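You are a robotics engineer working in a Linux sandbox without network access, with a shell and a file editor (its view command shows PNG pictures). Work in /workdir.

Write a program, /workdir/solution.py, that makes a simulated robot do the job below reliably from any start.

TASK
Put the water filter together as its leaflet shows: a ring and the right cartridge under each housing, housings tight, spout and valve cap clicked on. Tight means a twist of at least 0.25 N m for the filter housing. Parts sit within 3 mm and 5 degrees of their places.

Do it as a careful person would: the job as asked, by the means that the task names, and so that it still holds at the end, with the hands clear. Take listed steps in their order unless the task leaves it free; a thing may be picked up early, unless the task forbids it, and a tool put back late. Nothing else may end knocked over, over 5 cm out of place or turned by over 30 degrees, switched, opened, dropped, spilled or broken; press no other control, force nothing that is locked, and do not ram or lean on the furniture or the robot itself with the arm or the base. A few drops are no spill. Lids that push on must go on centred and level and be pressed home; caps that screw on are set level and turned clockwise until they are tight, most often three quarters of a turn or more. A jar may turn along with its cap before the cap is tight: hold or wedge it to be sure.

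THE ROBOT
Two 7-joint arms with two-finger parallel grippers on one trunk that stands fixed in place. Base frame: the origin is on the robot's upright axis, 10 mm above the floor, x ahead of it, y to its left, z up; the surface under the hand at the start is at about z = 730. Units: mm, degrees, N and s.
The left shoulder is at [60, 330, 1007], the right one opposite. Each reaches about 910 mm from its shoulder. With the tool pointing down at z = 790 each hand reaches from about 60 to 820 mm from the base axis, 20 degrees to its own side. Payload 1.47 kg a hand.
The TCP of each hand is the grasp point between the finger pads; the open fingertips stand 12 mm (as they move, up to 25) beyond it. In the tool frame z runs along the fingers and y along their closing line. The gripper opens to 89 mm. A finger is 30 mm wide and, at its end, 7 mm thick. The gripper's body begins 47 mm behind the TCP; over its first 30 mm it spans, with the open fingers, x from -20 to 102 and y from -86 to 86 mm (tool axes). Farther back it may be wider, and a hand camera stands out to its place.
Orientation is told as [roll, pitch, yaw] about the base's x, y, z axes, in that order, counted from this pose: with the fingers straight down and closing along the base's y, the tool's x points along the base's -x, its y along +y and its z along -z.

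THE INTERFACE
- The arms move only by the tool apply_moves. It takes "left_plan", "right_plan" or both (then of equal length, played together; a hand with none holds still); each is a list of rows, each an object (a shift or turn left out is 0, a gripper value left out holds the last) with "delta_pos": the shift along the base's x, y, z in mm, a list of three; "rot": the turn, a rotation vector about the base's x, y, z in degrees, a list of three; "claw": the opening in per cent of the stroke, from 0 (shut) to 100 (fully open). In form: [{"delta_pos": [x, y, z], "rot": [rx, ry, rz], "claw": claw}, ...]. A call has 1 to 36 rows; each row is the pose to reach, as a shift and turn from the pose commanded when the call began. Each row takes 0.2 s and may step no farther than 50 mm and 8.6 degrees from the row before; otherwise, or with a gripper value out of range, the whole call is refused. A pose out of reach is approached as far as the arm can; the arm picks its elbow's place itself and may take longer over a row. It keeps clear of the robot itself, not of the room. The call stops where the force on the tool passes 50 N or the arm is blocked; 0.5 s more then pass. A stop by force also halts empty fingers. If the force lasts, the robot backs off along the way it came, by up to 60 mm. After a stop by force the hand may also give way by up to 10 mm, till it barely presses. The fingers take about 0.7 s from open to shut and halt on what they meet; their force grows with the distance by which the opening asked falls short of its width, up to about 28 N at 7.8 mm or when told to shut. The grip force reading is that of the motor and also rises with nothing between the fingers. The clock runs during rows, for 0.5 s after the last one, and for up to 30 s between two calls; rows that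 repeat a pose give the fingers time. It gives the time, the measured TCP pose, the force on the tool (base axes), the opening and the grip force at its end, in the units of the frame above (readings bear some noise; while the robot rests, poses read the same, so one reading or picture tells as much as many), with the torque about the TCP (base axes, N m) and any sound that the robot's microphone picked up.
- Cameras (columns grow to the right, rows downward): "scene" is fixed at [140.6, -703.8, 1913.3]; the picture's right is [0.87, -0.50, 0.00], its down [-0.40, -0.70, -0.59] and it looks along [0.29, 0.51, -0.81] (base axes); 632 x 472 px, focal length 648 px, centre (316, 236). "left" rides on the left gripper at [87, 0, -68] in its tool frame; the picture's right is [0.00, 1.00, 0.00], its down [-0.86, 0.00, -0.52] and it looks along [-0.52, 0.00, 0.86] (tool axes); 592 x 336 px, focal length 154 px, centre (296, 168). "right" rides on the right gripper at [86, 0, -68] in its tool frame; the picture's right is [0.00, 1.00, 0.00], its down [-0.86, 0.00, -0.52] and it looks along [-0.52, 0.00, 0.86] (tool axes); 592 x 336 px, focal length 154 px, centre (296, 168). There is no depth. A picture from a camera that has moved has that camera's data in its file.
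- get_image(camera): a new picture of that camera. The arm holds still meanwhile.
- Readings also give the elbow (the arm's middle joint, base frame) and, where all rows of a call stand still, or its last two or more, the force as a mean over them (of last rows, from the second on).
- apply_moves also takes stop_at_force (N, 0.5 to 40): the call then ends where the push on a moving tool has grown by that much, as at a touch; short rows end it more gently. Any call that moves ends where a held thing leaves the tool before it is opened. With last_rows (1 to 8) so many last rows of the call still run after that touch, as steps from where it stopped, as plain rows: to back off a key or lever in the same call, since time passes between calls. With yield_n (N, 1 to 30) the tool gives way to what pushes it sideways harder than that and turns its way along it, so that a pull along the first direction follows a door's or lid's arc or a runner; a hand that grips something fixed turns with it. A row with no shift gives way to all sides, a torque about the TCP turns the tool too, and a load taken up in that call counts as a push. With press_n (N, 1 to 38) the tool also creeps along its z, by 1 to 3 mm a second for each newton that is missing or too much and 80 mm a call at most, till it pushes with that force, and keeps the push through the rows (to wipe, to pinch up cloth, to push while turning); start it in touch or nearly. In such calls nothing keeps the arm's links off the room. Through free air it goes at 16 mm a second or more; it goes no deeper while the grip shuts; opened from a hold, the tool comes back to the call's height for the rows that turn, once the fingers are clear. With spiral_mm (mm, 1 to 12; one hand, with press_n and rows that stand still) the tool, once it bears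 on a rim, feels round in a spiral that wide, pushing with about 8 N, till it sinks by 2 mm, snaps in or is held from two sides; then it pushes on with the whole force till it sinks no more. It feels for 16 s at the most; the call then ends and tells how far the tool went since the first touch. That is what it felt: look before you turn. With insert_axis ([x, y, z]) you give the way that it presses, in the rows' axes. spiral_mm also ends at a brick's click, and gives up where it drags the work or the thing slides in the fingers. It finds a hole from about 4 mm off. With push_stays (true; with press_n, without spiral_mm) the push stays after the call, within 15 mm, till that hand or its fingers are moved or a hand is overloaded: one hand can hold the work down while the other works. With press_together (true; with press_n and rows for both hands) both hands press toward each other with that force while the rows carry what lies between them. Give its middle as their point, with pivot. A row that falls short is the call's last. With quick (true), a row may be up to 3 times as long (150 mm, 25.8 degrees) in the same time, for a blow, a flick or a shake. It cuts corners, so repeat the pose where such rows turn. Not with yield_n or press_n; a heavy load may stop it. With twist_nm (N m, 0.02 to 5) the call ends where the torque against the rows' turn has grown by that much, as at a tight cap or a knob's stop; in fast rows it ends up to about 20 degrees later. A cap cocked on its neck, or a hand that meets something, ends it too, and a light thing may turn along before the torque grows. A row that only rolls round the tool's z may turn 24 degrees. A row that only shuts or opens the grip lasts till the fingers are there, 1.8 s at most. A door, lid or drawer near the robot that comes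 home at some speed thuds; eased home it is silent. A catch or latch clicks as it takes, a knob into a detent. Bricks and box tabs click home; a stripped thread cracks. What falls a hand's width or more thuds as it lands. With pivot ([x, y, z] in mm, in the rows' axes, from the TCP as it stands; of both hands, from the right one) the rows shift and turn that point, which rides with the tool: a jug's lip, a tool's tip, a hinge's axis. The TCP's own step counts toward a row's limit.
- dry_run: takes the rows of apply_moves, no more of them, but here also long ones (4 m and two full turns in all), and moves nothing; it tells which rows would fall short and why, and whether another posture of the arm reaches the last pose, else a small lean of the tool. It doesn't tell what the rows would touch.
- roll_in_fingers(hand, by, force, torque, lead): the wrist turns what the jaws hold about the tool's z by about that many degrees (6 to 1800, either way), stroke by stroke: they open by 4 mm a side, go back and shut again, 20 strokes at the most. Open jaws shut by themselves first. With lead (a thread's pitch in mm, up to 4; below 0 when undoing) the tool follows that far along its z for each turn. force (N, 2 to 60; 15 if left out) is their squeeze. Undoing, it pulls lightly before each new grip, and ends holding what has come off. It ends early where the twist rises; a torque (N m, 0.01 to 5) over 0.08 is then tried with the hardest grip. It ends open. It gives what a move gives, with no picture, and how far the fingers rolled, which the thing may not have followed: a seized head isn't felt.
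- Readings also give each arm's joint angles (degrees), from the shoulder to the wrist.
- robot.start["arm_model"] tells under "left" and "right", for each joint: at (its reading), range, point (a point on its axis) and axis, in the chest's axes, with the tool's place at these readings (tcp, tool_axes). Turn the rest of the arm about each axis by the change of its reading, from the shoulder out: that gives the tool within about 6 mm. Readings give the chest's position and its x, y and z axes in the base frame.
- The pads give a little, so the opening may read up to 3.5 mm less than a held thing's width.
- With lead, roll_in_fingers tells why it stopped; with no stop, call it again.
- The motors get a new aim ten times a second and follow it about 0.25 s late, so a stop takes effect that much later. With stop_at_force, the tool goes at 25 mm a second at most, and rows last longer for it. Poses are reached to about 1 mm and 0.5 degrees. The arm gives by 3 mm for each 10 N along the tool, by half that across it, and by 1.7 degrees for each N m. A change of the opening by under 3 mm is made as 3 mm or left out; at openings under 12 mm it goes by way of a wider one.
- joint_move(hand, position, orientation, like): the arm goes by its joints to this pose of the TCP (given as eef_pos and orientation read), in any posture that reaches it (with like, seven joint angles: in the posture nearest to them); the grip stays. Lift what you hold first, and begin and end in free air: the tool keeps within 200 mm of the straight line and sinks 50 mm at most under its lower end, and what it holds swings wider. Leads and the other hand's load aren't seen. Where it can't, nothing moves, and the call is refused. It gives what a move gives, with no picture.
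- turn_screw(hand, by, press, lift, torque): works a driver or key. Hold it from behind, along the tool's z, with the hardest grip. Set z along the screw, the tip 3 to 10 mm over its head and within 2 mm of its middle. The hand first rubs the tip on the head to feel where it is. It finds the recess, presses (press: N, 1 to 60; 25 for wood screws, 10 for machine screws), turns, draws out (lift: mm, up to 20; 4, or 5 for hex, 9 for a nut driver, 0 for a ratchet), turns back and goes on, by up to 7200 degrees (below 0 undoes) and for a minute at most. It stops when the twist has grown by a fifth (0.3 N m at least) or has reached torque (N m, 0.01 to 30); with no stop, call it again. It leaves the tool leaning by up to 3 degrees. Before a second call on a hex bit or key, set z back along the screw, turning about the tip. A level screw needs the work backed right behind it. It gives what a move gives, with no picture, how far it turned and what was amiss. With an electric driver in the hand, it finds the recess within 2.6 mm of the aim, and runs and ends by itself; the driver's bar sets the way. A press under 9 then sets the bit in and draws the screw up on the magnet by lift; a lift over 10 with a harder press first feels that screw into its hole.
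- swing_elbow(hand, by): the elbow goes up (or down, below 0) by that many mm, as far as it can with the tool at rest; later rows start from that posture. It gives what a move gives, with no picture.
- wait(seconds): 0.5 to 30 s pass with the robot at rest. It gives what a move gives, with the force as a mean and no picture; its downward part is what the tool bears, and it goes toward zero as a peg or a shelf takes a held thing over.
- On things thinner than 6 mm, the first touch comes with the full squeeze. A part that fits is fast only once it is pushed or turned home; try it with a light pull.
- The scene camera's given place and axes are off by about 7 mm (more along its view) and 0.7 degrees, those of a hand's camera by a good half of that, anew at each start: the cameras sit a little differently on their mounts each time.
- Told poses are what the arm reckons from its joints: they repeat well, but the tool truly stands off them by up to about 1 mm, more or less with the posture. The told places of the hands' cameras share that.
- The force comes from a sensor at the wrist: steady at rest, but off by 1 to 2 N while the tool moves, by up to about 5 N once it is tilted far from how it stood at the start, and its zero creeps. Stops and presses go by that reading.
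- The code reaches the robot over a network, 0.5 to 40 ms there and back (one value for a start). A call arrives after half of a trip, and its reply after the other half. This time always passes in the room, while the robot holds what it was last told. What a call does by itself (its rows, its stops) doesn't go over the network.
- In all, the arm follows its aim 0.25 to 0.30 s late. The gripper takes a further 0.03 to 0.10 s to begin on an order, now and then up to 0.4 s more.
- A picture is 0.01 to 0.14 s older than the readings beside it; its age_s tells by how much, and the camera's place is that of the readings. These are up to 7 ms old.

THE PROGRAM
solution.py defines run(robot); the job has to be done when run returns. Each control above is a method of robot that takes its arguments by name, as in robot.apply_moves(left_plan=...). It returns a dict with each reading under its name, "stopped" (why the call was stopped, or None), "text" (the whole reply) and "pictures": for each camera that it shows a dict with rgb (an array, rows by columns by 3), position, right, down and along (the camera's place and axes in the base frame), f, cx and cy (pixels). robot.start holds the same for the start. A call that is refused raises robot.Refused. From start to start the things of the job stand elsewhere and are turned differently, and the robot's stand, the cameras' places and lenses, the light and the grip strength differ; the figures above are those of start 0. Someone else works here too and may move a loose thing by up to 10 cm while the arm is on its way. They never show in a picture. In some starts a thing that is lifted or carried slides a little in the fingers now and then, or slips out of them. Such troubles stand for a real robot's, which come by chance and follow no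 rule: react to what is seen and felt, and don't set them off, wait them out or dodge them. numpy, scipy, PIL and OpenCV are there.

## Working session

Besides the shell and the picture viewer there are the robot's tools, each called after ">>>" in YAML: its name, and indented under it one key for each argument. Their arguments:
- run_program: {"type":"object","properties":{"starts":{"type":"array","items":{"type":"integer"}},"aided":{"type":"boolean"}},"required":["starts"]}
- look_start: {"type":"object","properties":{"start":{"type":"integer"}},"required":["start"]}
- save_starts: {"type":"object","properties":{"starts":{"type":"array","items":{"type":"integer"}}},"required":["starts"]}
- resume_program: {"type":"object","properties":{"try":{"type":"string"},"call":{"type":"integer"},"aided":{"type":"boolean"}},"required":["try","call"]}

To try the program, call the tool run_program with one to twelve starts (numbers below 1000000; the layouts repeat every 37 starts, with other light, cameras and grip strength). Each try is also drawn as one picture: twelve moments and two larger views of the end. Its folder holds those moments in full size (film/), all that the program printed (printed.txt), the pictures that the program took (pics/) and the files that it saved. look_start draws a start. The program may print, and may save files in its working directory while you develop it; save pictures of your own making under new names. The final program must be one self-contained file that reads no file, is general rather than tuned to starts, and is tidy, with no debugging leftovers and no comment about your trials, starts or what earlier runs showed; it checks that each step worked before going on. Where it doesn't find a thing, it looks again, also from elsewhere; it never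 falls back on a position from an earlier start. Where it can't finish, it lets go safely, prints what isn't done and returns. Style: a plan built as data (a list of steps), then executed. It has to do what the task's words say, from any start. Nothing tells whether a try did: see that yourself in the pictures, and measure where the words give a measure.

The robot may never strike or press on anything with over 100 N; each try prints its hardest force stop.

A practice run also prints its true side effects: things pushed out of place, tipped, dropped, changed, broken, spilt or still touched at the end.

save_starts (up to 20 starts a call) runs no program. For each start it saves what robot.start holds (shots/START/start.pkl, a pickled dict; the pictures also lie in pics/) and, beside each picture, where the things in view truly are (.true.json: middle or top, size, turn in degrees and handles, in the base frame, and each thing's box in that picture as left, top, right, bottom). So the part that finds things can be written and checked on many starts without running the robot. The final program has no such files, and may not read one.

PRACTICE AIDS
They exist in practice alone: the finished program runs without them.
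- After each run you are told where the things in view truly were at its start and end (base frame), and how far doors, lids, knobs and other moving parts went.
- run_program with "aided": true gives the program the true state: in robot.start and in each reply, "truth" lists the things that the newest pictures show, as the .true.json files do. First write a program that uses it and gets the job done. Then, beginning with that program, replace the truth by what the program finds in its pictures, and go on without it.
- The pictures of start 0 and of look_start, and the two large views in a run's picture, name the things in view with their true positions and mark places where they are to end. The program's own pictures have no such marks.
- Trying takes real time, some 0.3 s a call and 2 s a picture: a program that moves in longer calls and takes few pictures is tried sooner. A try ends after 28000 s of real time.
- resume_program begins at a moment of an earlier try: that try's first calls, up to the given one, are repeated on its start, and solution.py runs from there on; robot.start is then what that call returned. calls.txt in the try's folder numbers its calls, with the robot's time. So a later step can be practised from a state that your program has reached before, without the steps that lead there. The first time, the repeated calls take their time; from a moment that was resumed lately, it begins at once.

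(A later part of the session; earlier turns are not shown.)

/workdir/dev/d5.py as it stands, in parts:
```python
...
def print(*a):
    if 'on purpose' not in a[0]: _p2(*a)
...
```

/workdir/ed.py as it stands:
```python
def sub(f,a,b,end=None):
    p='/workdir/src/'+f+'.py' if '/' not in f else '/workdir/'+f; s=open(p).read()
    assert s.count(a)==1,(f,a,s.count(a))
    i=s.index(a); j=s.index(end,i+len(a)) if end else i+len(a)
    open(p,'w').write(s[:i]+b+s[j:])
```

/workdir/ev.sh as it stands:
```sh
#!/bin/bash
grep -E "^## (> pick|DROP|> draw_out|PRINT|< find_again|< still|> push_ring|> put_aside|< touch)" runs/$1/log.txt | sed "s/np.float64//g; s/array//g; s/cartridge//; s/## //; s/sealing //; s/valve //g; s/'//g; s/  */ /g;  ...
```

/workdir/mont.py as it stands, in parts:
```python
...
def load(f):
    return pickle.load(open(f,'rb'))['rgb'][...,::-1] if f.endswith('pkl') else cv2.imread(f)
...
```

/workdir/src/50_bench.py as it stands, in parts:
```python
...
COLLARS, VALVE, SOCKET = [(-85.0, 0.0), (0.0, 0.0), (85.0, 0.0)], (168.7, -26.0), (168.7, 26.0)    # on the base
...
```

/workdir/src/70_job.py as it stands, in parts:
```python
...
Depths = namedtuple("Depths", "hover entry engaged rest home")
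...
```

```bash
cd /workdir && export OMP_NUM_THREADS=1; cat > e1.py <<'E'
from ed import sub
sub('70_job','SPOUT: Depths(88, 50,','SPOUT: Depths(88, 52,')
sub('50_bench','(SOCKET, 11, 50)','(SOCKET, 11, 52)')
E
python e1.py; W=170 ./ev.sh 032_start115 | head -16; grep -n "take_stock \[" runs/032_start115/log.txt | sed 's/.*\(.spou[^)]*\).*/\1/' | cut -c1-100;  python - <<'E'
import pickle
s,M=pickle.load(open('runs/032_start115/meta.pkl','rb'))
for i,m in enumerate(M):
    if 14<i<50: print(i,m['tag'],m['cam'][0],[(t['centre'],t['yaw'],t['tilt'],t['foot_top_z']) for t in m['truth'] if 'spout' in t['name']]) if m['tag']!='overview' or i==15 else 0
E
W=170 ./ev.sh 032_start114 | head -24
```

```text
> pick spout [ 792 -218 819] ease 14.1 right lean 20/19 roll 6/6 goal [519 58.9 768]
< still (True, 0.87, ERR [-2.8 -0.2 -2.7] tilt 2.4/1)
DROP spout 6
> pick spout [ 671 -178 746] ease 9.0 right lean 42/-47 roll -126/-52 goal [519 58.7 768]
< still (True, 0.18, ERR [-23.4 -28.3 -17.4] tilt 89.3/98)
!! the spout is not where it was
> pick spout [ 674 -174 747] ease 7.6 right lean 42/-48 roll -124/-52 goal [519 58.9 768]
< still (True, 0.22, ERR [-19.9 -27.5 -16.6] tilt 90.6/98)
!! the spout is not where it was
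> pick spout [ 664 -123 750] ease 10.1 right lean 0/8 roll 150/-1 goal [535 -47.5 738]
< still (True, 0.53, ERR [-0.8 -0.5 -3.8] tilt 94.5/98)
!! the spout is not where it was
> pick spout [ 665 -122 751] ease 8.1 right lean 10/18 roll 154/-1 goal [535 -47.5 738]
< still (True, 0.46, ERR [ 0.9 0.4 -3.2] tilt 96.6/98)
< find (([602, -7.4, 742]), 0.65, ERR [0.1 0.1 3.2] tilt 95.0/92)
> pick spout [602 -7.4 742] ease 7.9 left lean -30/65 roll 46/-139 goal [519 59.1 768]
'spou', [792.0, -218.0, 820.0], 1
'spou', [672.0, -178.0, 747.0], 89
'spou', [674.0, -174.0, 747.0], 90
'spou', [665.0, -124.0, 751.0], 98
'spou', [666.0, -122.0, 751.0], 98
15 pick r [([758.0, -226.0, 821.0], -168.0, 1, [742.0, 900.0])]
16 pick r [([758.0, -226.0, 821.0], -167.0, 1, [742.0, 900.0])]
17  r [([758.0, -226.0, 849.0], -167.0, 1, [770.0, 928.0])]
18 insert r [([659.0, -158.0, 764.0], -104.0, 98, [733.0, 795.0])]
19 insert r [([659.0, -157.0, 764.0], -104.0, 98, [731.0, 797.0])]
26 pick r [([659.0, -157.0, 764.0], -104.0, 98, [731.0, 797.0])]
27 pick r [([659.0, -157.0, 764.0], -104.0, 98, [731.0, 797.0])]
28 pick r [([659.0, -157.0, 764.0], -104.0, 98, [731.0, 797.0])]
29 find_again r [([659.0, -157.0, 764.0], -104.0, 98, [731.0, 797.0])]
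30 find_again r [([659.0, -157.0, 764.0], -104.0, 98, [731.0, 797.0])]
37 pick r [([659.0, -157.0, 764.0], -104.0, 98, [731.0, 797.0])]
38 pick r [([659.0, -157.0, 764.0], -104.0, 98, [731.0, 797.0])]
39 pick r [([659.0, -157.0, 764.0], -104.0, 98, [731.0, 797.0])]
40 find_again r [([659.0, -157.0, 764.0], -104.0, 98, [731.0, 797.0])]
41 find_again r [([659.0, -157.0, 764.0], -104.0, 98, [731.0, 797.0])]
48 pick r [([659.0, -157.0, 764.0], -104.0, 98, [731.0, 797.0])]
49 find_again r [([659.0, -157.0, 764.0], -104.0, 98, [731.0, 797.0])]
> pick spout [ 548 -427 815] ease 15.0 right lean 0/-1 roll 4/62 goal [ 507 -197 764]
< still (True, 0.95, ERR [-1.2 -0.3 -1.4] tilt 1.0/1)
DROP spout 5
> draw_out (([ 489, -341, 749]), Pose(at=([ 470, -331, 781]), turn=(33.403770020335585), lean=0), ([20. , 13.2, 0. ]))
< still (True, 0.60, ERR [-0.2 -1.3 1.3] tilt 89.0/87)
< find (([ 496, -353 , 752]), 0.69, ERR [-1.1 0.6 1.8] tilt 89.1/87)
> pick spout [ 496 -353 752] ease 9.4 right lean 0/-29 roll -36/-46 goal [ 677 -315 734]
< still (True, 0.59, ERR [-1.5 1.5 -2.9] tilt 83.7/87)
< find (([ 496 , -353, 752]), 0.65, ERR [-0.3 0.7 0.9] tilt 87.0/87)
!! the fingers met something over the spout
> pick spout [ 496 -353 752] ease 7.9 right lean 0/-27 roll -36/-46 goal [ 677 -315 734]
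< still (True, 0.57, ERR [-1. 1. -2.7] tilt 83.8/87)
< find (([ 494 , -352, 748]), 0.67, ERR [-1.6 1. 0.8] tilt 90.7/87)
!! the fingers met something over the spout
> pick spout [ 494 -352 748] ease 6.1 right lean 10/41 roll 152/-124 goal [ 602 -185 734]
< still (True, 0.58, ERR [-0.9 1. -0.4] tilt 88.3/87)
< find (([ 642, -244, 733]), 0.83, ERR [ 1.3 -1.2 -2.6] tilt 90.7/92)
> pick spout [ 642 -244 733] ease 8.5 right lean 55/-36 roll 137/-19 goal [ 507 -197 764]
< still (True, 0.64, ERR [ 0.7 -0.5 -3.1] tilt 90.4/92)
< find (([ 506, -197, 842]), 0.48, ERR [ 0.2 -1.7 -0.5] tilt 1.0/0)
> pick spout [ 506 -197 842] ease 15.6 right lean 0/-1 roll 68/61 goal [ 506 -196 764]
< still (True, 0.84, ERR [ 0.1 -1. -0.1] tilt 0.4/0)
!! spout clicked on
```

```bash
cd /workdir && ./build.sh && wc -l solution.py src/*.py && cat build.sh
```

```text
2174 solution.py
  2174 solution.py
   129 src/10_head.py
   250 src/20_arm.py
   341 src/30_view.py
   182 src/40_parts.py
   244 src/50_bench.py
   364 src/60_plan.py
   586 src/70_job.py
  4270 total
#!/bin/bash
cd /workdir
if [ "$1" = final ]; then cat src/*.py > solution.py; else (cat src/*.py dev/log.py; echo "ONLY=${1:-None}"; cat dev/wrap.py; [ -n "$2" ] && cat dev/$2.py) > solution.py; fi
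python -c "exec(open('solution.py').read())" && wc -l solution.py
```

>>> run_program:
  starts: [123,124,125,126,127,128,129,130,131,132,133,134]

```text
start 123: the program ran to its end; ended at 708 s after 303 calls; force stops 0; side effects: none; picture: runs/033_start123/film.png
truly, at the start (base frame, mm): filter base middle [588.0, -115.0, 759.0], turned 72.0 degrees; cotton cartridge middle [627.0, 101.0, 785.0], turned -4.0 degrees; carbon cartridge middle [736.0, 121.0, 785.0], turned -91.0 degrees; ceramic cartridge middle [524.0, 134.0, 785.0], turned 168.0 degrees; sealing ring middle [546.0, -380.0, 749.0], turned -91.0 degrees; sealing ring middle [636.0, -382.0, 749.0], turned -91.0 degrees; sealing ring middle [726.0, -384.0, 749.0], turned -91.0 degrees; filter housing middle [558.0, 210.0, 787.0], turned -91.0 degrees; filter housing middle [648.0, 208.0, 787.0], turned -91.0 degrees; filter housing middle [738.0, 206.0, 787.0], turned -91.0 degrees; swan-neck spout middle [687.0, -468.0, 817.0], turned 179.0 degrees; valve cap middle [466.0, -381.0, 741.0], turned 179.0 degrees; peg middle [758.0, 476.0, 772.0], turned -91.0 degrees; seal board middle [635.0, -422.0, 745.0], turned -91.0 degrees
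truly, at the end (base frame, mm): filter base middle [587.0, -114.0, 759.0], turned 72.0 degrees; cotton cartridge middle [549.0, -227.0, 809.0], turned 25.0 degrees; carbon cartridge middle [575.0, -146.0, 809.0], turned -91.0 degrees; ceramic cartridge middle [602.0, -66.0, 809.0], turned -162.0 degrees; sealing ring middle [549.0, -227.0, 765.0], turned -74.0 degrees; filter housing middle [576.0, -146.0, 815.0], turned -68.0 degrees; filter housing middle [603.0, -66.0, 815.0], turned -149.0 degrees; filter housing middle [549.0, -227.0, 815.0], turned -175.0 degrees; swan-neck spout middle [615.0, 56.0, 841.0], turned 72.0 degrees; valve cap middle [654.0, 5.0, 776.0], turned -166.0 degrees; seal board middle [635.0, -419.0, 745.0], turned -90.0 degrees

start 124: the program ran to its end; ended at 1013 s after 437 calls; force stops 0; side effects: none; picture: runs/033_start124/film.png
truly, at the start (base frame, mm): filter base middle [558.0, -12.0, 764.0], turned -152.0 degrees; cotton cartridge middle [490.0, 293.0, 790.0], turned -77.0 degrees; carbon cartridge middle [590.0, 291.0, 790.0], turned -67.0 degrees; ceramic cartridge middle [385.0, 274.0, 790.0], turned 54.0 degrees; sealing ring middle [557.0, -232.0, 754.0], turned -84.0 degrees; sealing ring middle [646.0, -222.0, 754.0], turned -84.0 degrees; sealing ring middle [736.0, -212.0, 754.0], turned -84.0 degrees; filter housing middle [340.0, 341.0, 770.0], turned -143.0 degrees; filter housing middle [472.0, 376.0, 792.0], turned -77.0 degrees; filter housing middle [559.0, 396.0, 792.0], turned -77.0 degrees; swan-neck spout middle [708.0, -301.0, 821.0], turned -174.0 degrees; valve cap middle [540.0, -344.0, 753.0], turned 58.0 degrees; cartridge board middle [480.0, 337.0, 740.0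], turned -77.0 degrees
truly, at the end (base frame, mm): filter base middle [556.0, -11.0, 764.0], turned -153.0 degrees; cotton cartridge middle [662.0, 44.0, 814.0], turned -78.0 degrees; carbon cartridge middle [587.0, 5.0, 814.0], turned -98.0 degrees; ceramic cartridge middle [511.0, -34.0, 814.0], turned 40.0 degrees; sealing ring middle [512.0, -33.0, 770.0], turned -61.0 degrees; sealing ring middle [586.0, 5.0, 770.0], turned -52.0 degrees; sealing ring middle [662.0, 43.0, 770.0], turned 7.0 degrees; filter housing middle [511.0, -34.0, 820.0], turned -131.0 degrees; filter housing middle [587.0, 5.0, 820.0], turned -101.0 degrees; filter housing middle [662.0, 44.0, 820.0], turned -178.0 degrees; swan-neck spout middle [417.0, -111.0, 846.0], turned -153.0 degrees; valve cap middle [425.0, -49.0, 780.0], turned -7.0 degrees; cartridge board middle [480.0, 337.0, 740.0], turned -77.0 degrees; peg middle [512.0, 662.0, 777.0], turned -76.0 degrees; thumb nut middle [534.0, 611.0, 751.0], turned -76.0 degrees; peg middle [573.0, 676.0, 777.0], turned -76.0 degrees
ring on collar 1: the part has slipped out
ring on collar 3: the fingers missed the sealing ring
ring on collar 3: the sealing ring is stuck
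ring on collar 3: the sealing ring is stuck
ring on collar 3: the sealing ring is stuck
ring on collar 3: the sealing ring is stuck
valve cap clicked on: the valve cap has moved

start 125: the program ran to its end; ended at 714 s after 297 calls; force stops 0; side effects: none; picture: runs/033_start125/film.png
truly, at the start (base frame, mm): filter base middle [500.0, -118.0, 773.0], turned 173.0 degrees; cotton cartridge middle [582.0, 80.0, 799.0], turned 81.0 degrees; carbon cartridge middle [646.0, 82.0, 799.0], turned -95.0 degrees; ceramic cartridge middle [373.0, 101.0, 791.0], turned 15.0 degrees; sealing ring middle [417.0, -433.0, 763.0], turned -104.0 degrees; sealing ring middle [505.0, -454.0, 763.0], turned -104.0 degrees; sealing ring middle [592.0, -476.0, 763.0], turned -104.0 degrees; filter housing middle [437.0, 186.0, 779.0], turned 174.0 degrees; filter housing middle [564.0, 175.0, 801.0], turned -95.0 degrees; filter housing middle [654.0, 167.0, 801.0], turned -95.0 degrees; swan-neck spout middle [535.0, -549.0, 830.0], turned 166.0 degrees; valve cap middle [366.0, -517.0, 762.0], turned 6.0 degrees; cartridge board middle [561.0, 135.0, 749.0], turned -95.0 degrees; seal board middle [495.0, -493.0, 759.0], turned -104.0 degrees; filter leaflet middle [790.0, -210.0, 878.0], turned -96.0 degrees; thumb nut middle [676.0, 363.0, 760.0], turned -96.0 degrees
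truly, at the end (base frame, mm): filter base middle [500.0, -117.0, 773.0], turned 173.0 degrees; cotton cartridge middle [619.0, -131.0, 823.0], turned 66.0 degrees; carbon cartridge middle [534.0, -122.0, 823.0], turned -125.0 degrees; ceramic cartridge middle [450.0, -112.0, 823.0], turned -15.0 degrees; sealing ring middle [449.0, -112.0, 779.0], turned -89.0 degrees; filter housing middle [449.0, -111.0, 829.0], turned 54.0 degrees; filter housing middle [618.0, -131.0, 829.0], turned -131.0 degrees; filter housing middle [534.0, -121.0, 829.0], turned -127.0 degrees; swan-neck spout middle [328.0, -124.0, 855.0], turned 174.0 degrees; valve cap middle [370.0, -76.0, 789.0], turned 96.0 degrees; seal board middle [495.0, -493.0, 759.0], turned -104.0 degrees; peg middle [672.0, 417.0, 786.0], turned -96.0 degrees; thumb nut middle [676.0, 363.0, 760.0], turned -96.0 degrees; peg middle [734.0, 411.0, 786.0], turned -96.0 degrees

start 126: the program ran to its end; ended at 649 s after 282 calls; force stops 0; side effects: none; picture: runs/033_start126/film.png
truly, at the start (base frame, mm): filter base middle [527.0, 8.0, 771.0], turned -46.0 degrees; cotton cartridge middle [551.0, 251.0, 797.0], turned 61.0 degrees; carbon cartridge middle [616.0, 202.0, 797.0], turned 154.0 degrees; ceramic cartridge middle [421.0, 241.0, 797.0], turned 39.0 degrees; sealing ring middle [456.0, -304.0, 761.0], turned -101.0 degrees; sealing ring middle [545.0, -321.0, 761.0], turned -101.0 degrees; sealing ring middle [633.0, -338.0, 761.0], turned -101.0 degrees; filter housing middle [465.0, 328.0, 799.0], turned -99.0 degrees; filter housing middle [554.0, 315.0, 799.0], turned -99.0 degrees; filter housing middle [643.0, 302.0, 799.0], turned -99.0 degrees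; swan-neck spout middle [580.0, -415.0, 828.0], turned 169.0 degrees; valve cap middle [421.0, -413.0, 760.0], turned 107.0 degrees; cartridge board middle [548.0, 275.0, 747.0], turned -99.0 degrees; seal board middle [537.0, -360.0, 757.0], turned -101.0 degrees
truly, at the end (base frame, mm): filter base middle [526.0, 8.0, 771.0], turned -47.0 degrees; cotton cartridge middle [445.0, 95.0, 821.0], turned 87.0 degrees; carbon cartridge middle [503.0, 33.0, 821.0], turned 138.0 degrees; ceramic cartridge middle [561.0, -29.0, 821.0], turned 71.0 degrees; sealing ring middle [561.0, -29.0, 777.0], turned -117.0 degrees; sealing ring middle [444.0, 95.0, 777.0], turned -7.0 degrees; filter housing middle [444.0, 95.0, 827.0], turned -134.0 degrees; filter housing middle [503.0, 33.0, 827.0], turned -130.0 degrees; filter housing middle [561.0, -29.0, 827.0], turned -131.0 degrees; swan-neck spout middle [661.0, -98.0, 853.0], turned -47.0 degrees; valve cap middle [599.0, -107.0, 787.0], turned -158.0 degrees; seal board middle [537.0, -360.0, 757.0], turned -101.0 degrees; cartridge board middle [548.0, 275.0, 747.0], turned -99.0 degrees; peg middle [684.0, 565.0, 784.0], turned -96.0 degrees; thumb nut middle [689.0, 510.0, 758.0], turned -96.0 degrees

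start 127: the program ran to its end; ended at 649 s after 259 calls; force stops 0; side effects: none; picture: runs/033_start127/film.png
truly, at the start (base frame, mm): filter base middle [566.0, -58.0, 768.0], turned 95.0 degrees; cotton cartridge middle [543.0, 177.0, 794.0], turned -39.0 degrees; carbon cartridge middle [638.0, 180.0, 794.0], turned -2.0 degrees; ceramic cartridge middle [377.0, 181.0, 786.0], turned 28.0 degrees; sealing ring middle [434.0, -324.0, 758.0], turned -95.0 degrees; sealing ring middle [524.0, -332.0, 758.0], turned -95.0 degrees; sealing ring middle [613.0, -340.0, 758.0], turned -95.0 degrees; filter housing middle [471.0, 283.0, 796.0], turned -93.0 degrees; filter housing middle [561.0, 278.0, 796.0], turned -93.0 degrees; filter housing middle [651.0, 273.0, 796.0], turned -93.0 degrees; swan-neck spout middle [569.0, -421.0, 826.0], turned 175.0 degrees; valve cap middle [391.0, -447.0, 758.0], turned 153.0 degrees; seal board middle [520.0, -372.0, 754.0], turned -95.0 degrees; cartridge board middle [559.0, 238.0, 744.0], turned -93.0 degrees; filter leaflet middle [858.0, -87.0, 873.0], turned -94.0 degrees; checked towel middle [789.0, -554.0, 759.0], its own corners [[690.0, -512.0, 741.0], [713.0, -624.0, 741.0], [864.0, -607.0, 741.0], [797.0, -468.0, 750.0]], 27% lying open
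truly, at the end (base frame, mm): filter base middle [565.0, -57.0, 768.0], turned 95.0 degrees; cotton cartridge middle [575.0, -175.0, 818.0], turned -84.0 degrees; carbon cartridge middle [568.0, -91.0, 818.0], turned -3.0 degrees; ceramic cartridge middle [561.0, -6.0, 818.0], turned 27.0 degrees; sealing ring middle [561.0, -5.0, 774.0], turned -16.0 degrees; sealing ring middle [575.0, -175.0, 774.0], turned -75.0 degrees; filter housing middle [561.0, -6.0, 824.0], turned -142.0 degrees; filter housing middle [568.0, -91.0, 824.0], turned 171.0 degrees; filter housing middle [575.0, -175.0, 824.0], turned 174.0 degrees; swan-neck spout middle [525.0, 110.0, 851.0], turned 95.0 degrees; valve cap middle [580.0, 79.0, 785.0], turned -148.0 degrees; seal board middle [520.0, -372.0, 754.0], turned -95.0 degrees; cartridge board middle [559.0, 238.0, 744.0], turned -93.0 degrees; peg middle [679.0, 542.0, 781.0], turned -93.0 degrees; thumb nut middle [687.0, 488.0, 756.0], turned -93.0 degrees

start 128: the program ran to its end; ended at 886 s after 425 calls; force stops 0; side effects: none; picture: runs/033_start128/film.png
truly, at the start (base frame, mm): filter base middle [562.0, 127.0, 767.0], turned -26.0 degrees; cotton cartridge middle [549.0, 327.0, 793.0], turned -45.0 degrees; carbon cartridge middle [649.0, 359.0, 793.0], turned -79.0 degrees; ceramic cartridge middle [440.0, 337.0, 793.0], turned -107.0 degrees; sealing ring middle [579.0, -195.0, 757.0], turned -85.0 degrees; sealing ring middle [668.0, -188.0, 757.0], turned -85.0 degrees; sealing ring middle [758.0, -180.0, 757.0], turned -85.0 degrees; filter housing middle [456.0, 409.0, 795.0], turned -79.0 degrees; filter housing middle [543.0, 412.0, 774.0], turned 175.0 degrees;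 filter housing middle [633.0, 442.0, 795.0], turned -79.0 degrees; swan-neck spout middle [728.0, -268.0, 824.0], turned -175.0 degrees; valve cap middle [568.0, -312.0, 756.0], turned -73.0 degrees; cartridge board middle [552.0, 386.0, 743.0], turned -79.0 degrees; thumb nut middle [618.0, 659.0, 754.0], turned -79.0 degrees; peg middle [598.0, 711.0, 780.0], turned -79.0 degrees; slotted hanger middle [746.0, 601.0, 763.0], turned 11.0 degrees
truly, at the end (base frame, mm): filter base middle [561.0, 130.0, 767.0], turned -26.0 degrees; cotton cartridge middle [454.0, 182.0, 817.0], turned -59.0 degrees; carbon cartridge middle [530.0, 144.0, 817.0], turned -62.0 degrees; ceramic cartridge middle [606.0, 108.0, 817.0], turned -166.0 degrees; sealing ring middle [530.0, 145.0, 773.0], turned -85.0 degrees; sealing ring middle [453.0, 181.0, 773.0], turned -73.0 degrees; sealing ring middle [606.0, 108.0, 773.0], turned -67.0 degrees; filter housing middle [453.0, 182.0, 823.0], turned -117.0 degrees; filter housing middle [607.0, 108.0, 823.0], turned 97.0 degrees; filter housing middle [530.0, 145.0, 823.0], turned -118.0 degrees; swan-neck spout middle [725.0, 79.0, 849.0], turned -26.0 degrees; valve cap middle [670.0, 48.0, 783.0], turned -164.0 degrees; cartridge board middle [552.0, 387.0, 743.0], turned -79.0 degrees; thumb nut middle [618.0, 659.0, 754.0], turned -79.0 degrees; peg middle [598.0, 711.0, 780.0], turned -79.0 degrees

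start 129: the program ran to its end; ended at 725 s after 318 calls; force stops 0; side effects: none; picture: runs/033_start129/film.png
truly, at the start (base frame, mm): filter base middle [632.0, 6.0, 766.0], turned -31.0 degrees; cotton cartridge middle [652.0, 203.0, 792.0], turned 103.0 degrees; carbon cartridge middle [756.0, 215.0, 792.0], turned -93.0 degrees; ceramic cartridge middle [493.0, 210.0, 784.0], turned -175.0 degrees; sealing ring middle [545.0, -298.0, 756.0], turned -96.0 degrees; sealing ring middle [635.0, -307.0, 756.0], turned -96.0 degrees; sealing ring middle [724.0, -317.0, 756.0], turned -96.0 degrees; filter housing middle [580.0, 308.0, 794.0], turned -93.0 degrees; filter housing middle [670.0, 304.0, 794.0], turned -93.0 degrees; filter housing middle [760.0, 300.0, 794.0], turned -93.0 degrees; swan-neck spout middle [678.0, -397.0, 824.0], turned 174.0 degrees; valve cap middle [458.0, -336.0, 748.0], turned 102.0 degrees; seal board middle [631.0, -347.0, 752.0], turned -96.0 degrees
truly, at the end (base frame, mm): filter base middle [630.0, 8.0, 766.0], turned -32.0 degrees; cotton cartridge middle [529.0, 70.0, 816.0], turned 87.0 degrees; carbon cartridge middle [601.0, 25.0, 816.0], turned -76.0 degrees; ceramic cartridge middle [674.0, -19.0, 816.0], turned -116.0 degrees; sealing ring middle [674.0, -18.0, 772.0], turned -53.0 degrees; sealing ring middle [602.0, 26.0, 772.0], turned -54.0 degrees; sealing ring middle [529.0, 71.0, 772.0], turned -55.0 degrees; filter housing middle [529.0, 70.0, 822.0], turned -131.0 degrees; filter housing middle [601.0, 26.0, 822.0], turned -131.0 degrees; filter housing middle [673.0, -19.0, 822.0], turned -158.0 degrees; swan-neck spout middle [788.0, -59.0, 849.0], turned -32.0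 degrees; valve cap middle [730.0, -85.0, 783.0], turned -4.0 degrees; seal board middle [628.0, -347.0, 752.0], turned -96.0 degrees

start 130: the program ran to its end; ended at 625 s after 258 calls; force stops 0; side effects: none; picture: runs/033_start130/film.png
truly, at the start (base frame, mm): filter base middle [444.0, -142.0, 763.0], turned -120.0 degrees; cotton cartridge middle [480.0, 139.0, 789.0], turned 14.0 degrees; carbon cartridge middle [600.0, 113.0, 789.0], turned -93.0 degrees; ceramic cartridge middle [381.0, 142.0, 789.0], turned -19.0 degrees; sealing ring middle [400.0, -417.0, 753.0], turned -89.0 degrees; sealing ring middle [490.0, -414.0, 753.0], turned -89.0 degrees; sealing ring middle [580.0, -412.0, 753.0], turned -89.0 degrees; filter housing middle [424.0, 207.0, 791.0], turned -93.0 degrees; filter housing middle [514.0, 203.0, 791.0], turned -93.0 degrees; filter housing middle [604.0, 198.0, 791.0], turned -93.0 degrees; swan-neck spout middle [545.0, -498.0, 821.0], turned -179.0 degrees; valve cap middle [310.0, -464.0, 745.0], turned -172.0 degrees; seal board middle [491.0, -454.0, 749.0], turned -89.0 degrees; cartridge board middle [512.0, 163.0, 739.0], turned -93.0 degrees
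truly, at the end (base frame, mm): filter base middle [441.0, -140.0, 763.0], turned -122.0 degrees; cotton cartridge middle [503.0, -38.0, 813.0], turned -46.0 degrees; carbon cartridge middle [458.0, -111.0, 813.0], turned -51.0 degrees; ceramic cartridge middle [414.0, -183.0, 813.0], turned -64.0 degrees; sealing ring middle [415.0, -183.0, 769.0], turned -62.0 degrees; filter housing middle [414.0, -183.0, 819.0], turned -146.0 degrees; filter housing middle [504.0, -39.0, 819.0], turned -112.0 degrees; filter housing middle [459.0, -111.0, 819.0], turned -163.0 degrees; swan-neck spout middle [374.0, -298.0, 845.0], turned -121.0 degrees; valve cap middle [348.0, -240.0, 780.0], turned 147.0 degrees; seal board middle [491.0, -455.0, 749.0], turned -89.0 degrees; peg middle [633.0, 467.0, 776.0], turned -93.0 degrees; thumb nut middle [640.0, 412.0, 751.0], turned -93.0 degrees; peg middle [696.0, 463.0, 776.0], turned -93.0 degrees; cartridge board middle [512.0, 163.0, 739.0], turned -93.0 degrees; thumb nut middle [710.0, 409.0, 751.0], turned -93.0 degrees

start 131: the program ran to its end; ended at 730 s after 304 calls; force stops 0; side effects: none; picture: runs/033_start131/film.png
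truly, at the start (base frame, mm): filter base middle [614.0, -103.0, 772.0], turned 41.0 degrees; cotton cartridge middle [700.0, 138.0, 798.0], turned 83.0 degrees; carbon cartridge middle [797.0, 138.0, 798.0], turned -97.0 degrees; ceramic cartridge middle [530.0, 197.0, 790.0], turned 5.0 degrees; sealing ring middle [505.0, -333.0, 762.0], turned -102.0 degrees; sealing ring middle [593.0, -351.0, 762.0], turned -102.0 degrees; sealing ring middle [681.0, -369.0, 762.0], turned -102.0 degrees; filter housing middle [628.0, 244.0, 800.0], turned -97.0 degrees; filter housing middle [718.0, 233.0, 800.0], turned -97.0 degrees; filter housing middle [807.0, 222.0, 800.0], turned -97.0 degrees; swan-neck spout middle [627.0, -445.0, 829.0], turned 168.0 degrees; valve cap middle [448.0, -393.0, 761.0], turned -13.0 degrees; seal board middle [585.0, -391.0, 758.0], turned -102.0 degrees
truly, at the end (base frame, mm): filter base middle [611.0, -103.0, 772.0], turned 38.0 degrees; cotton cartridge middle [518.0, -177.0, 822.0], turned 79.0 degrees; carbon cartridge middle [585.0, -125.0, 822.0], turned 139.0 degrees; ceramic cartridge middle [651.0, -72.0, 822.0], turned -57.0 degrees; sealing ring middle [518.0, -176.0, 778.0], turned -74.0 degrees; sealing ring middle [651.0, -71.0, 778.0], turned -76.0 degrees; filter housing middle [651.0, -71.0, 828.0], turned -28.0 degrees; filter housing middle [518.0, -177.0, 828.0], turned -139.0 degrees; filter housing middle [585.0, -124.0, 828.0], turned -88.0 degrees; swan-neck spout middle [729.0, 23.0, 854.0], turned 38.0 degrees; valve cap middle [733.0, -40.0, 788.0], turned 152.0 degrees; seal board middle [583.0, -390.0, 758.0], turned -102.0 degrees

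start 132: the program ran to its end; ended at 755 s after 326 calls; force stops 0; side effects: none; picture: runs/033_start132/film.png
truly, at the start (base frame, mm): filter base middle [481.0, -139.0, 760.0], turned 51.0 degrees; cotton cartridge middle [553.0, 98.0, 786.0], turned -101.0 degrees; carbon cartridge middle [641.0, 81.0, 786.0], turned -101.0 degrees; ceramic cartridge middle [460.0, 92.0, 786.0], turned -33.0 degrees; sealing ring middle [370.0, -381.0, 750.0], turned -101.0 degrees; sealing ring middle [458.0, -398.0, 750.0], turned -101.0 degrees; sealing ring middle [547.0, -415.0, 750.0], turned -101.0 degrees; filter housing middle [480.0, 199.0, 788.0], turned -101.0 degrees; filter housing middle [569.0, 182.0, 788.0], turned -101.0 degrees; filter housing middle [657.0, 165.0, 788.0], turned -101.0 degrees; swan-neck spout middle [494.0, -491.0, 818.0], turned 169.0 degrees; valve cap middle [311.0, -446.0, 750.0], turned 114.0 degrees; seal board middle [451.0, -437.0, 746.0], turned -101.0 degrees; cartridge board middle [561.0, 142.0, 736.0], turned -101.0 degrees; filter leaflet middle [824.0, -224.0, 865.0], turned -98.0 degrees
truly, at the end (base frame, mm): filter base middle [479.0, -139.0, 760.0], turned 50.0 degrees; cotton cartridge middle [403.0, -230.0, 810.0], turned -132.0 degrees; carbon cartridge middle [458.0, -164.0, 810.0], turned -41.0 degrees; ceramic cartridge middle [512.0, -100.0, 810.0], turned -48.0 degrees; sealing ring middle [512.0, -100.0, 766.0], turned -171.0 degrees; sealing ring middle [457.0, -164.0, 766.0], turned -9.0 degrees; sealing ring middle [403.0, -230.0, 766.0], turned -100.0 degrees; filter housing middle [403.0, -230.0, 816.0], turned -139.0 degrees; filter housing middle [457.0, -165.0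, 816.0], turned -95.0 degrees; filter housing middle [511.0, -99.0, 816.0], turned -96.0 degrees; swan-neck spout middle [567.0, 9.0, 843.0], turned 51.0 degrees; valve cap middle [584.0, -52.0, 777.0], turned -86.0 degrees; seal board middle [449.0, -438.0, 746.0], turned -101.0 degrees
ring on collar 3: the part has slipped out

start 133: the program ran to its end; ended at 664 s after 283 calls; force stops 0; side effects: none; picture: runs/033_start133/film.png
truly, at the start (base frame, mm): filter base middle [445.0, -111.0, 759.0], turned 120.0 degrees; cotton cartridge middle [511.0, 134.0, 785.0], turned 103.0 degrees; carbon cartridge middle [625.0, 143.0, 785.0], turned -96.0 degrees; ceramic cartridge middle [446.0, 160.0, 785.0], turned -96.0 degrees; sealing ring middle [370.0, -354.0, 749.0], turned -101.0 degrees; sealing ring middle [458.0, -371.0, 749.0], turned -101.0 degrees; sealing ring middle [546.0, -388.0, 749.0], turned -101.0 degrees; filter housing middle [454.0, 245.0, 787.0], turned -96.0 degrees; filter housing middle [544.0, 236.0, 787.0], turned -96.0 degrees; filter housing middle [633.0, 227.0, 787.0], turned -96.0 degrees; swan-neck spout middle [494.0, -465.0, 817.0], turned 169.0 degrees; valve cap middle [318.0, -414.0, 749.0], turned 97.0 degrees; cartridge board middle [540.0, 196.0, 735.0], turned -96.0 degrees; seal board middle [450.0, -410.0, 745.0], turned -101.0 degrees; thumb nut middle [677.0, 419.0, 747.0], turned -97.0 degrees
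truly, at the end (base frame, mm): filter base middle [444.0, -112.0, 759.0], turned 120.0 degrees; cotton cartridge middle [503.0, -215.0, 809.0], turned 98.0 degrees; carbon cartridge middle [461.0, -142.0, 809.0], turned -96.0 degrees; ceramic cartridge middle [419.0, -68.0, 809.0], turned -95.0 degrees; sealing ring middle [419.0, -68.0, 765.0], turned 5.0 degrees; filter housing middle [461.0, -142.0, 815.0], turned -136.0 degrees; filter housing middle [419.0, -68.0, 815.0], turned -175.0 degrees; filter housing middle [503.0, -216.0, 815.0], turned 161.0 degrees; swan-neck spout middle [338.0, 23.0, 842.0], turned 119.0 degrees; valve cap middle [401.0, 17.0, 776.0], turned 158.0 degrees; seal board middle [451.0, -412.0, 745.0], turned -100.0 degrees; peg middle [674.0, 474.0, 772.0], turned -97.0 degrees; thumb nut middle [677.0, 419.0, 747.0], turned -97.0 degrees; cartridge board middle [540.0, 196.0, 735.0], turned -96.0 degrees

start 134: the program ran to its end; ended at 682 s after 283 calls; force stops 0; side effects: none; picture: runs/033_start134/film.png
truly, at the start (base frame, mm): filter base middle [542.0, -206.0, 769.0], turned -161.0 degrees; cotton cartridge middle [627.0, 29.0, 795.0], turned -103.0 degrees; carbon cartridge middle [714.0, 8.0, 795.0], turned -103.0 degrees; ceramic cartridge middle [462.0, 144.0, 787.0], turned -46.0 degrees; sealing ring middle [404.0, -442.0, 759.0], turned -109.0 degrees; sealing ring middle [489.0, -472.0, 759.0], turned -109.0 degrees; sealing ring middle [574.0, -501.0, 759.0], turned -109.0 degrees; filter housing middle [558.0, 132.0, 797.0], turned -103.0 degrees; filter housing middle [646.0, 112.0, 797.0], turned -103.0 degrees; filter housing middle [734.0, 91.0, 797.0], turned -103.0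 degrees; swan-neck spout middle [511.0, -569.0, 827.0], turned 161.0 degrees; valve cap middle [371.0, -495.0, 759.0], turned -87.0 degrees; seal board middle [476.0, -509.0, 755.0], turned -109.0 degrees
truly, at the end (base frame, mm): filter base middle [540.0, -204.0, 769.0], turned -162.0 degrees; cotton cartridge middle [653.0, -168.0, 819.0], turned -120.0 degrees; carbon cartridge middle [573.0, -194.0, 819.0], turned -180.0 degrees; ceramic cartridge middle [492.0, -220.0, 819.0], turned -77.0 degrees; sealing ring middle [491.0, -220.0, 775.0], turned -83.0 degrees; filter housing middle [653.0, -168.0, 825.0], turned -145.0 degrees; filter housing middle [572.0, -194.0, 825.0], turned -66.0 degrees; filter housing middle [491.0, -220.0, 825.0], turned -126.0 degrees; swan-neck spout middle [386.0, -282.0, 852.0], turned -162.0 degrees; valve cap middle [404.0, -221.0, 786.0], turned -11.0 degrees; seal board middle [476.0, -510.0, 755.0], turned -109.0 degrees
ring on collar 2: the sealing ring has slipped out
```

```bash
cd /workdir && W=170 ./ev.sh 033_start124 | head -120
```

```text
> pick ring [ 557 -231 753] ease 9.5 left lean 28/28 roll -66/101 goal [663 44. 784]
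< still (True, 0.92, )
!! the part has slipped out
> pick ring [ 734 -212 753] ease 10.0 right lean 0/-0 roll 3/73 goal [663 44. 784]
< still (True, 0.97, )
!! ring on collar 1
> pick ring [ 644 -220 753] ease 10.2 right lean 0/-0 roll 2/10 goal [587 4.9 784]
< still (True, 0.93, )
!! ring on collar 2
> pick ring [ 578 -222 749] ease 9.2 right lean 0/9 roll -9/54 goal [512 -35.2 784]
< still (True, 0.97, )
< find (([ 580, -223, 750 ]), 1.00, )
!! the fingers missed the ring
> pick ring [ 580 -223 750 ] ease 8.3 right lean 0/8 roll -9/53 goal [512 -35.2 784]
< still (True, 0.97, )
!! the ring is stuck
> pick ring [ 581 -224 749] ease 5.7 right lean 0/9 roll -9/53 goal [512 -35.4 784]
< still (True, 0.97, )
!! the ring is stuck
> pick ring [ 583 -224 749] ease 3.8 right lean 0/9 roll -9/54 goal [512 -35.5 784]
< still (True, 0.97, )
!! the ring is stuck
> pick ring [ 584 -225 749] ease 2.0 right lean 0/9 roll -9/53 goal [513 -35.4 784]
< still (True, 0.97, )
!! the ring is stuck
> pick ring [ 583 -225 749] ease 8.1 left lean 28/35 roll 35/112 goal [512 -35.3 784]
< still (True, 0.91, )
!! ring on collar 3
> pick cotton [490 293 788] ease 15.9 left lean 0/-0 roll -25/-5 goal [663 44.5 766]
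< still (True, 0.99, )
!! cotton on spigot 1
> pick carbon [590 291 788] ease 16.0 left lean 0/-0 roll 4/2 goal [586 4.7 766]
< still (True, 0.96, )
!! carbon on spigot 2
> pick ceramic [385 275 788] ease 16.0 left lean 0/-0 roll -5/9 goal [512 -34.6 766]
< still (True, 0.93, )
!! ceramic on spigot 3
> pick housing [559 396 790] ease 15.4 left lean 10/10 roll 66/-6 goal [663 44.6 777]
< still (True, 0.71, )
!! housing 1 screwed tight
> pick housing [472 376 790] ease 15.9 left lean 0/-0 roll -6/17 goal [587 5. 777]
< still (True, 0.80, )
!! housing 2 screwed tight
> pick housing [339 341 769] ease 7.7 left lean -30/60 roll -1/148 goal [480 190 734]
< still (True, 0.84, )
< find (([481, 190, 782]), 0.63, )
> pick housing [481 190 782] ease 15.9 left lean 0/-0 roll 3/24 goal [512 -34.4 777]
< still (True, 0.64, )
!! housing 3 screwed tight
> pick cap [ 528 -344 752] ease 12.7 right lean 0/-0 roll 2/7 goal [424 -48.4 771]
< still (False, 0.16, )
< find (([ 498, -328, 752]), 1.00, )
!! the cap has moved
> pick cap [ 498 -328 752] ease 13.7 right lean 0/-0 roll 90/7 goal [424 -48.4 771]
< still (True, 1.00, )
< touch_top 1.4796211645659696
!! cap clicked on
> pick spout [ 714 -346 820] ease 15.9 right lean 0/-1 roll -5/-4 goal [448 -95. 769]
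< still (True, 0.71, )
!! spout clicked on
```

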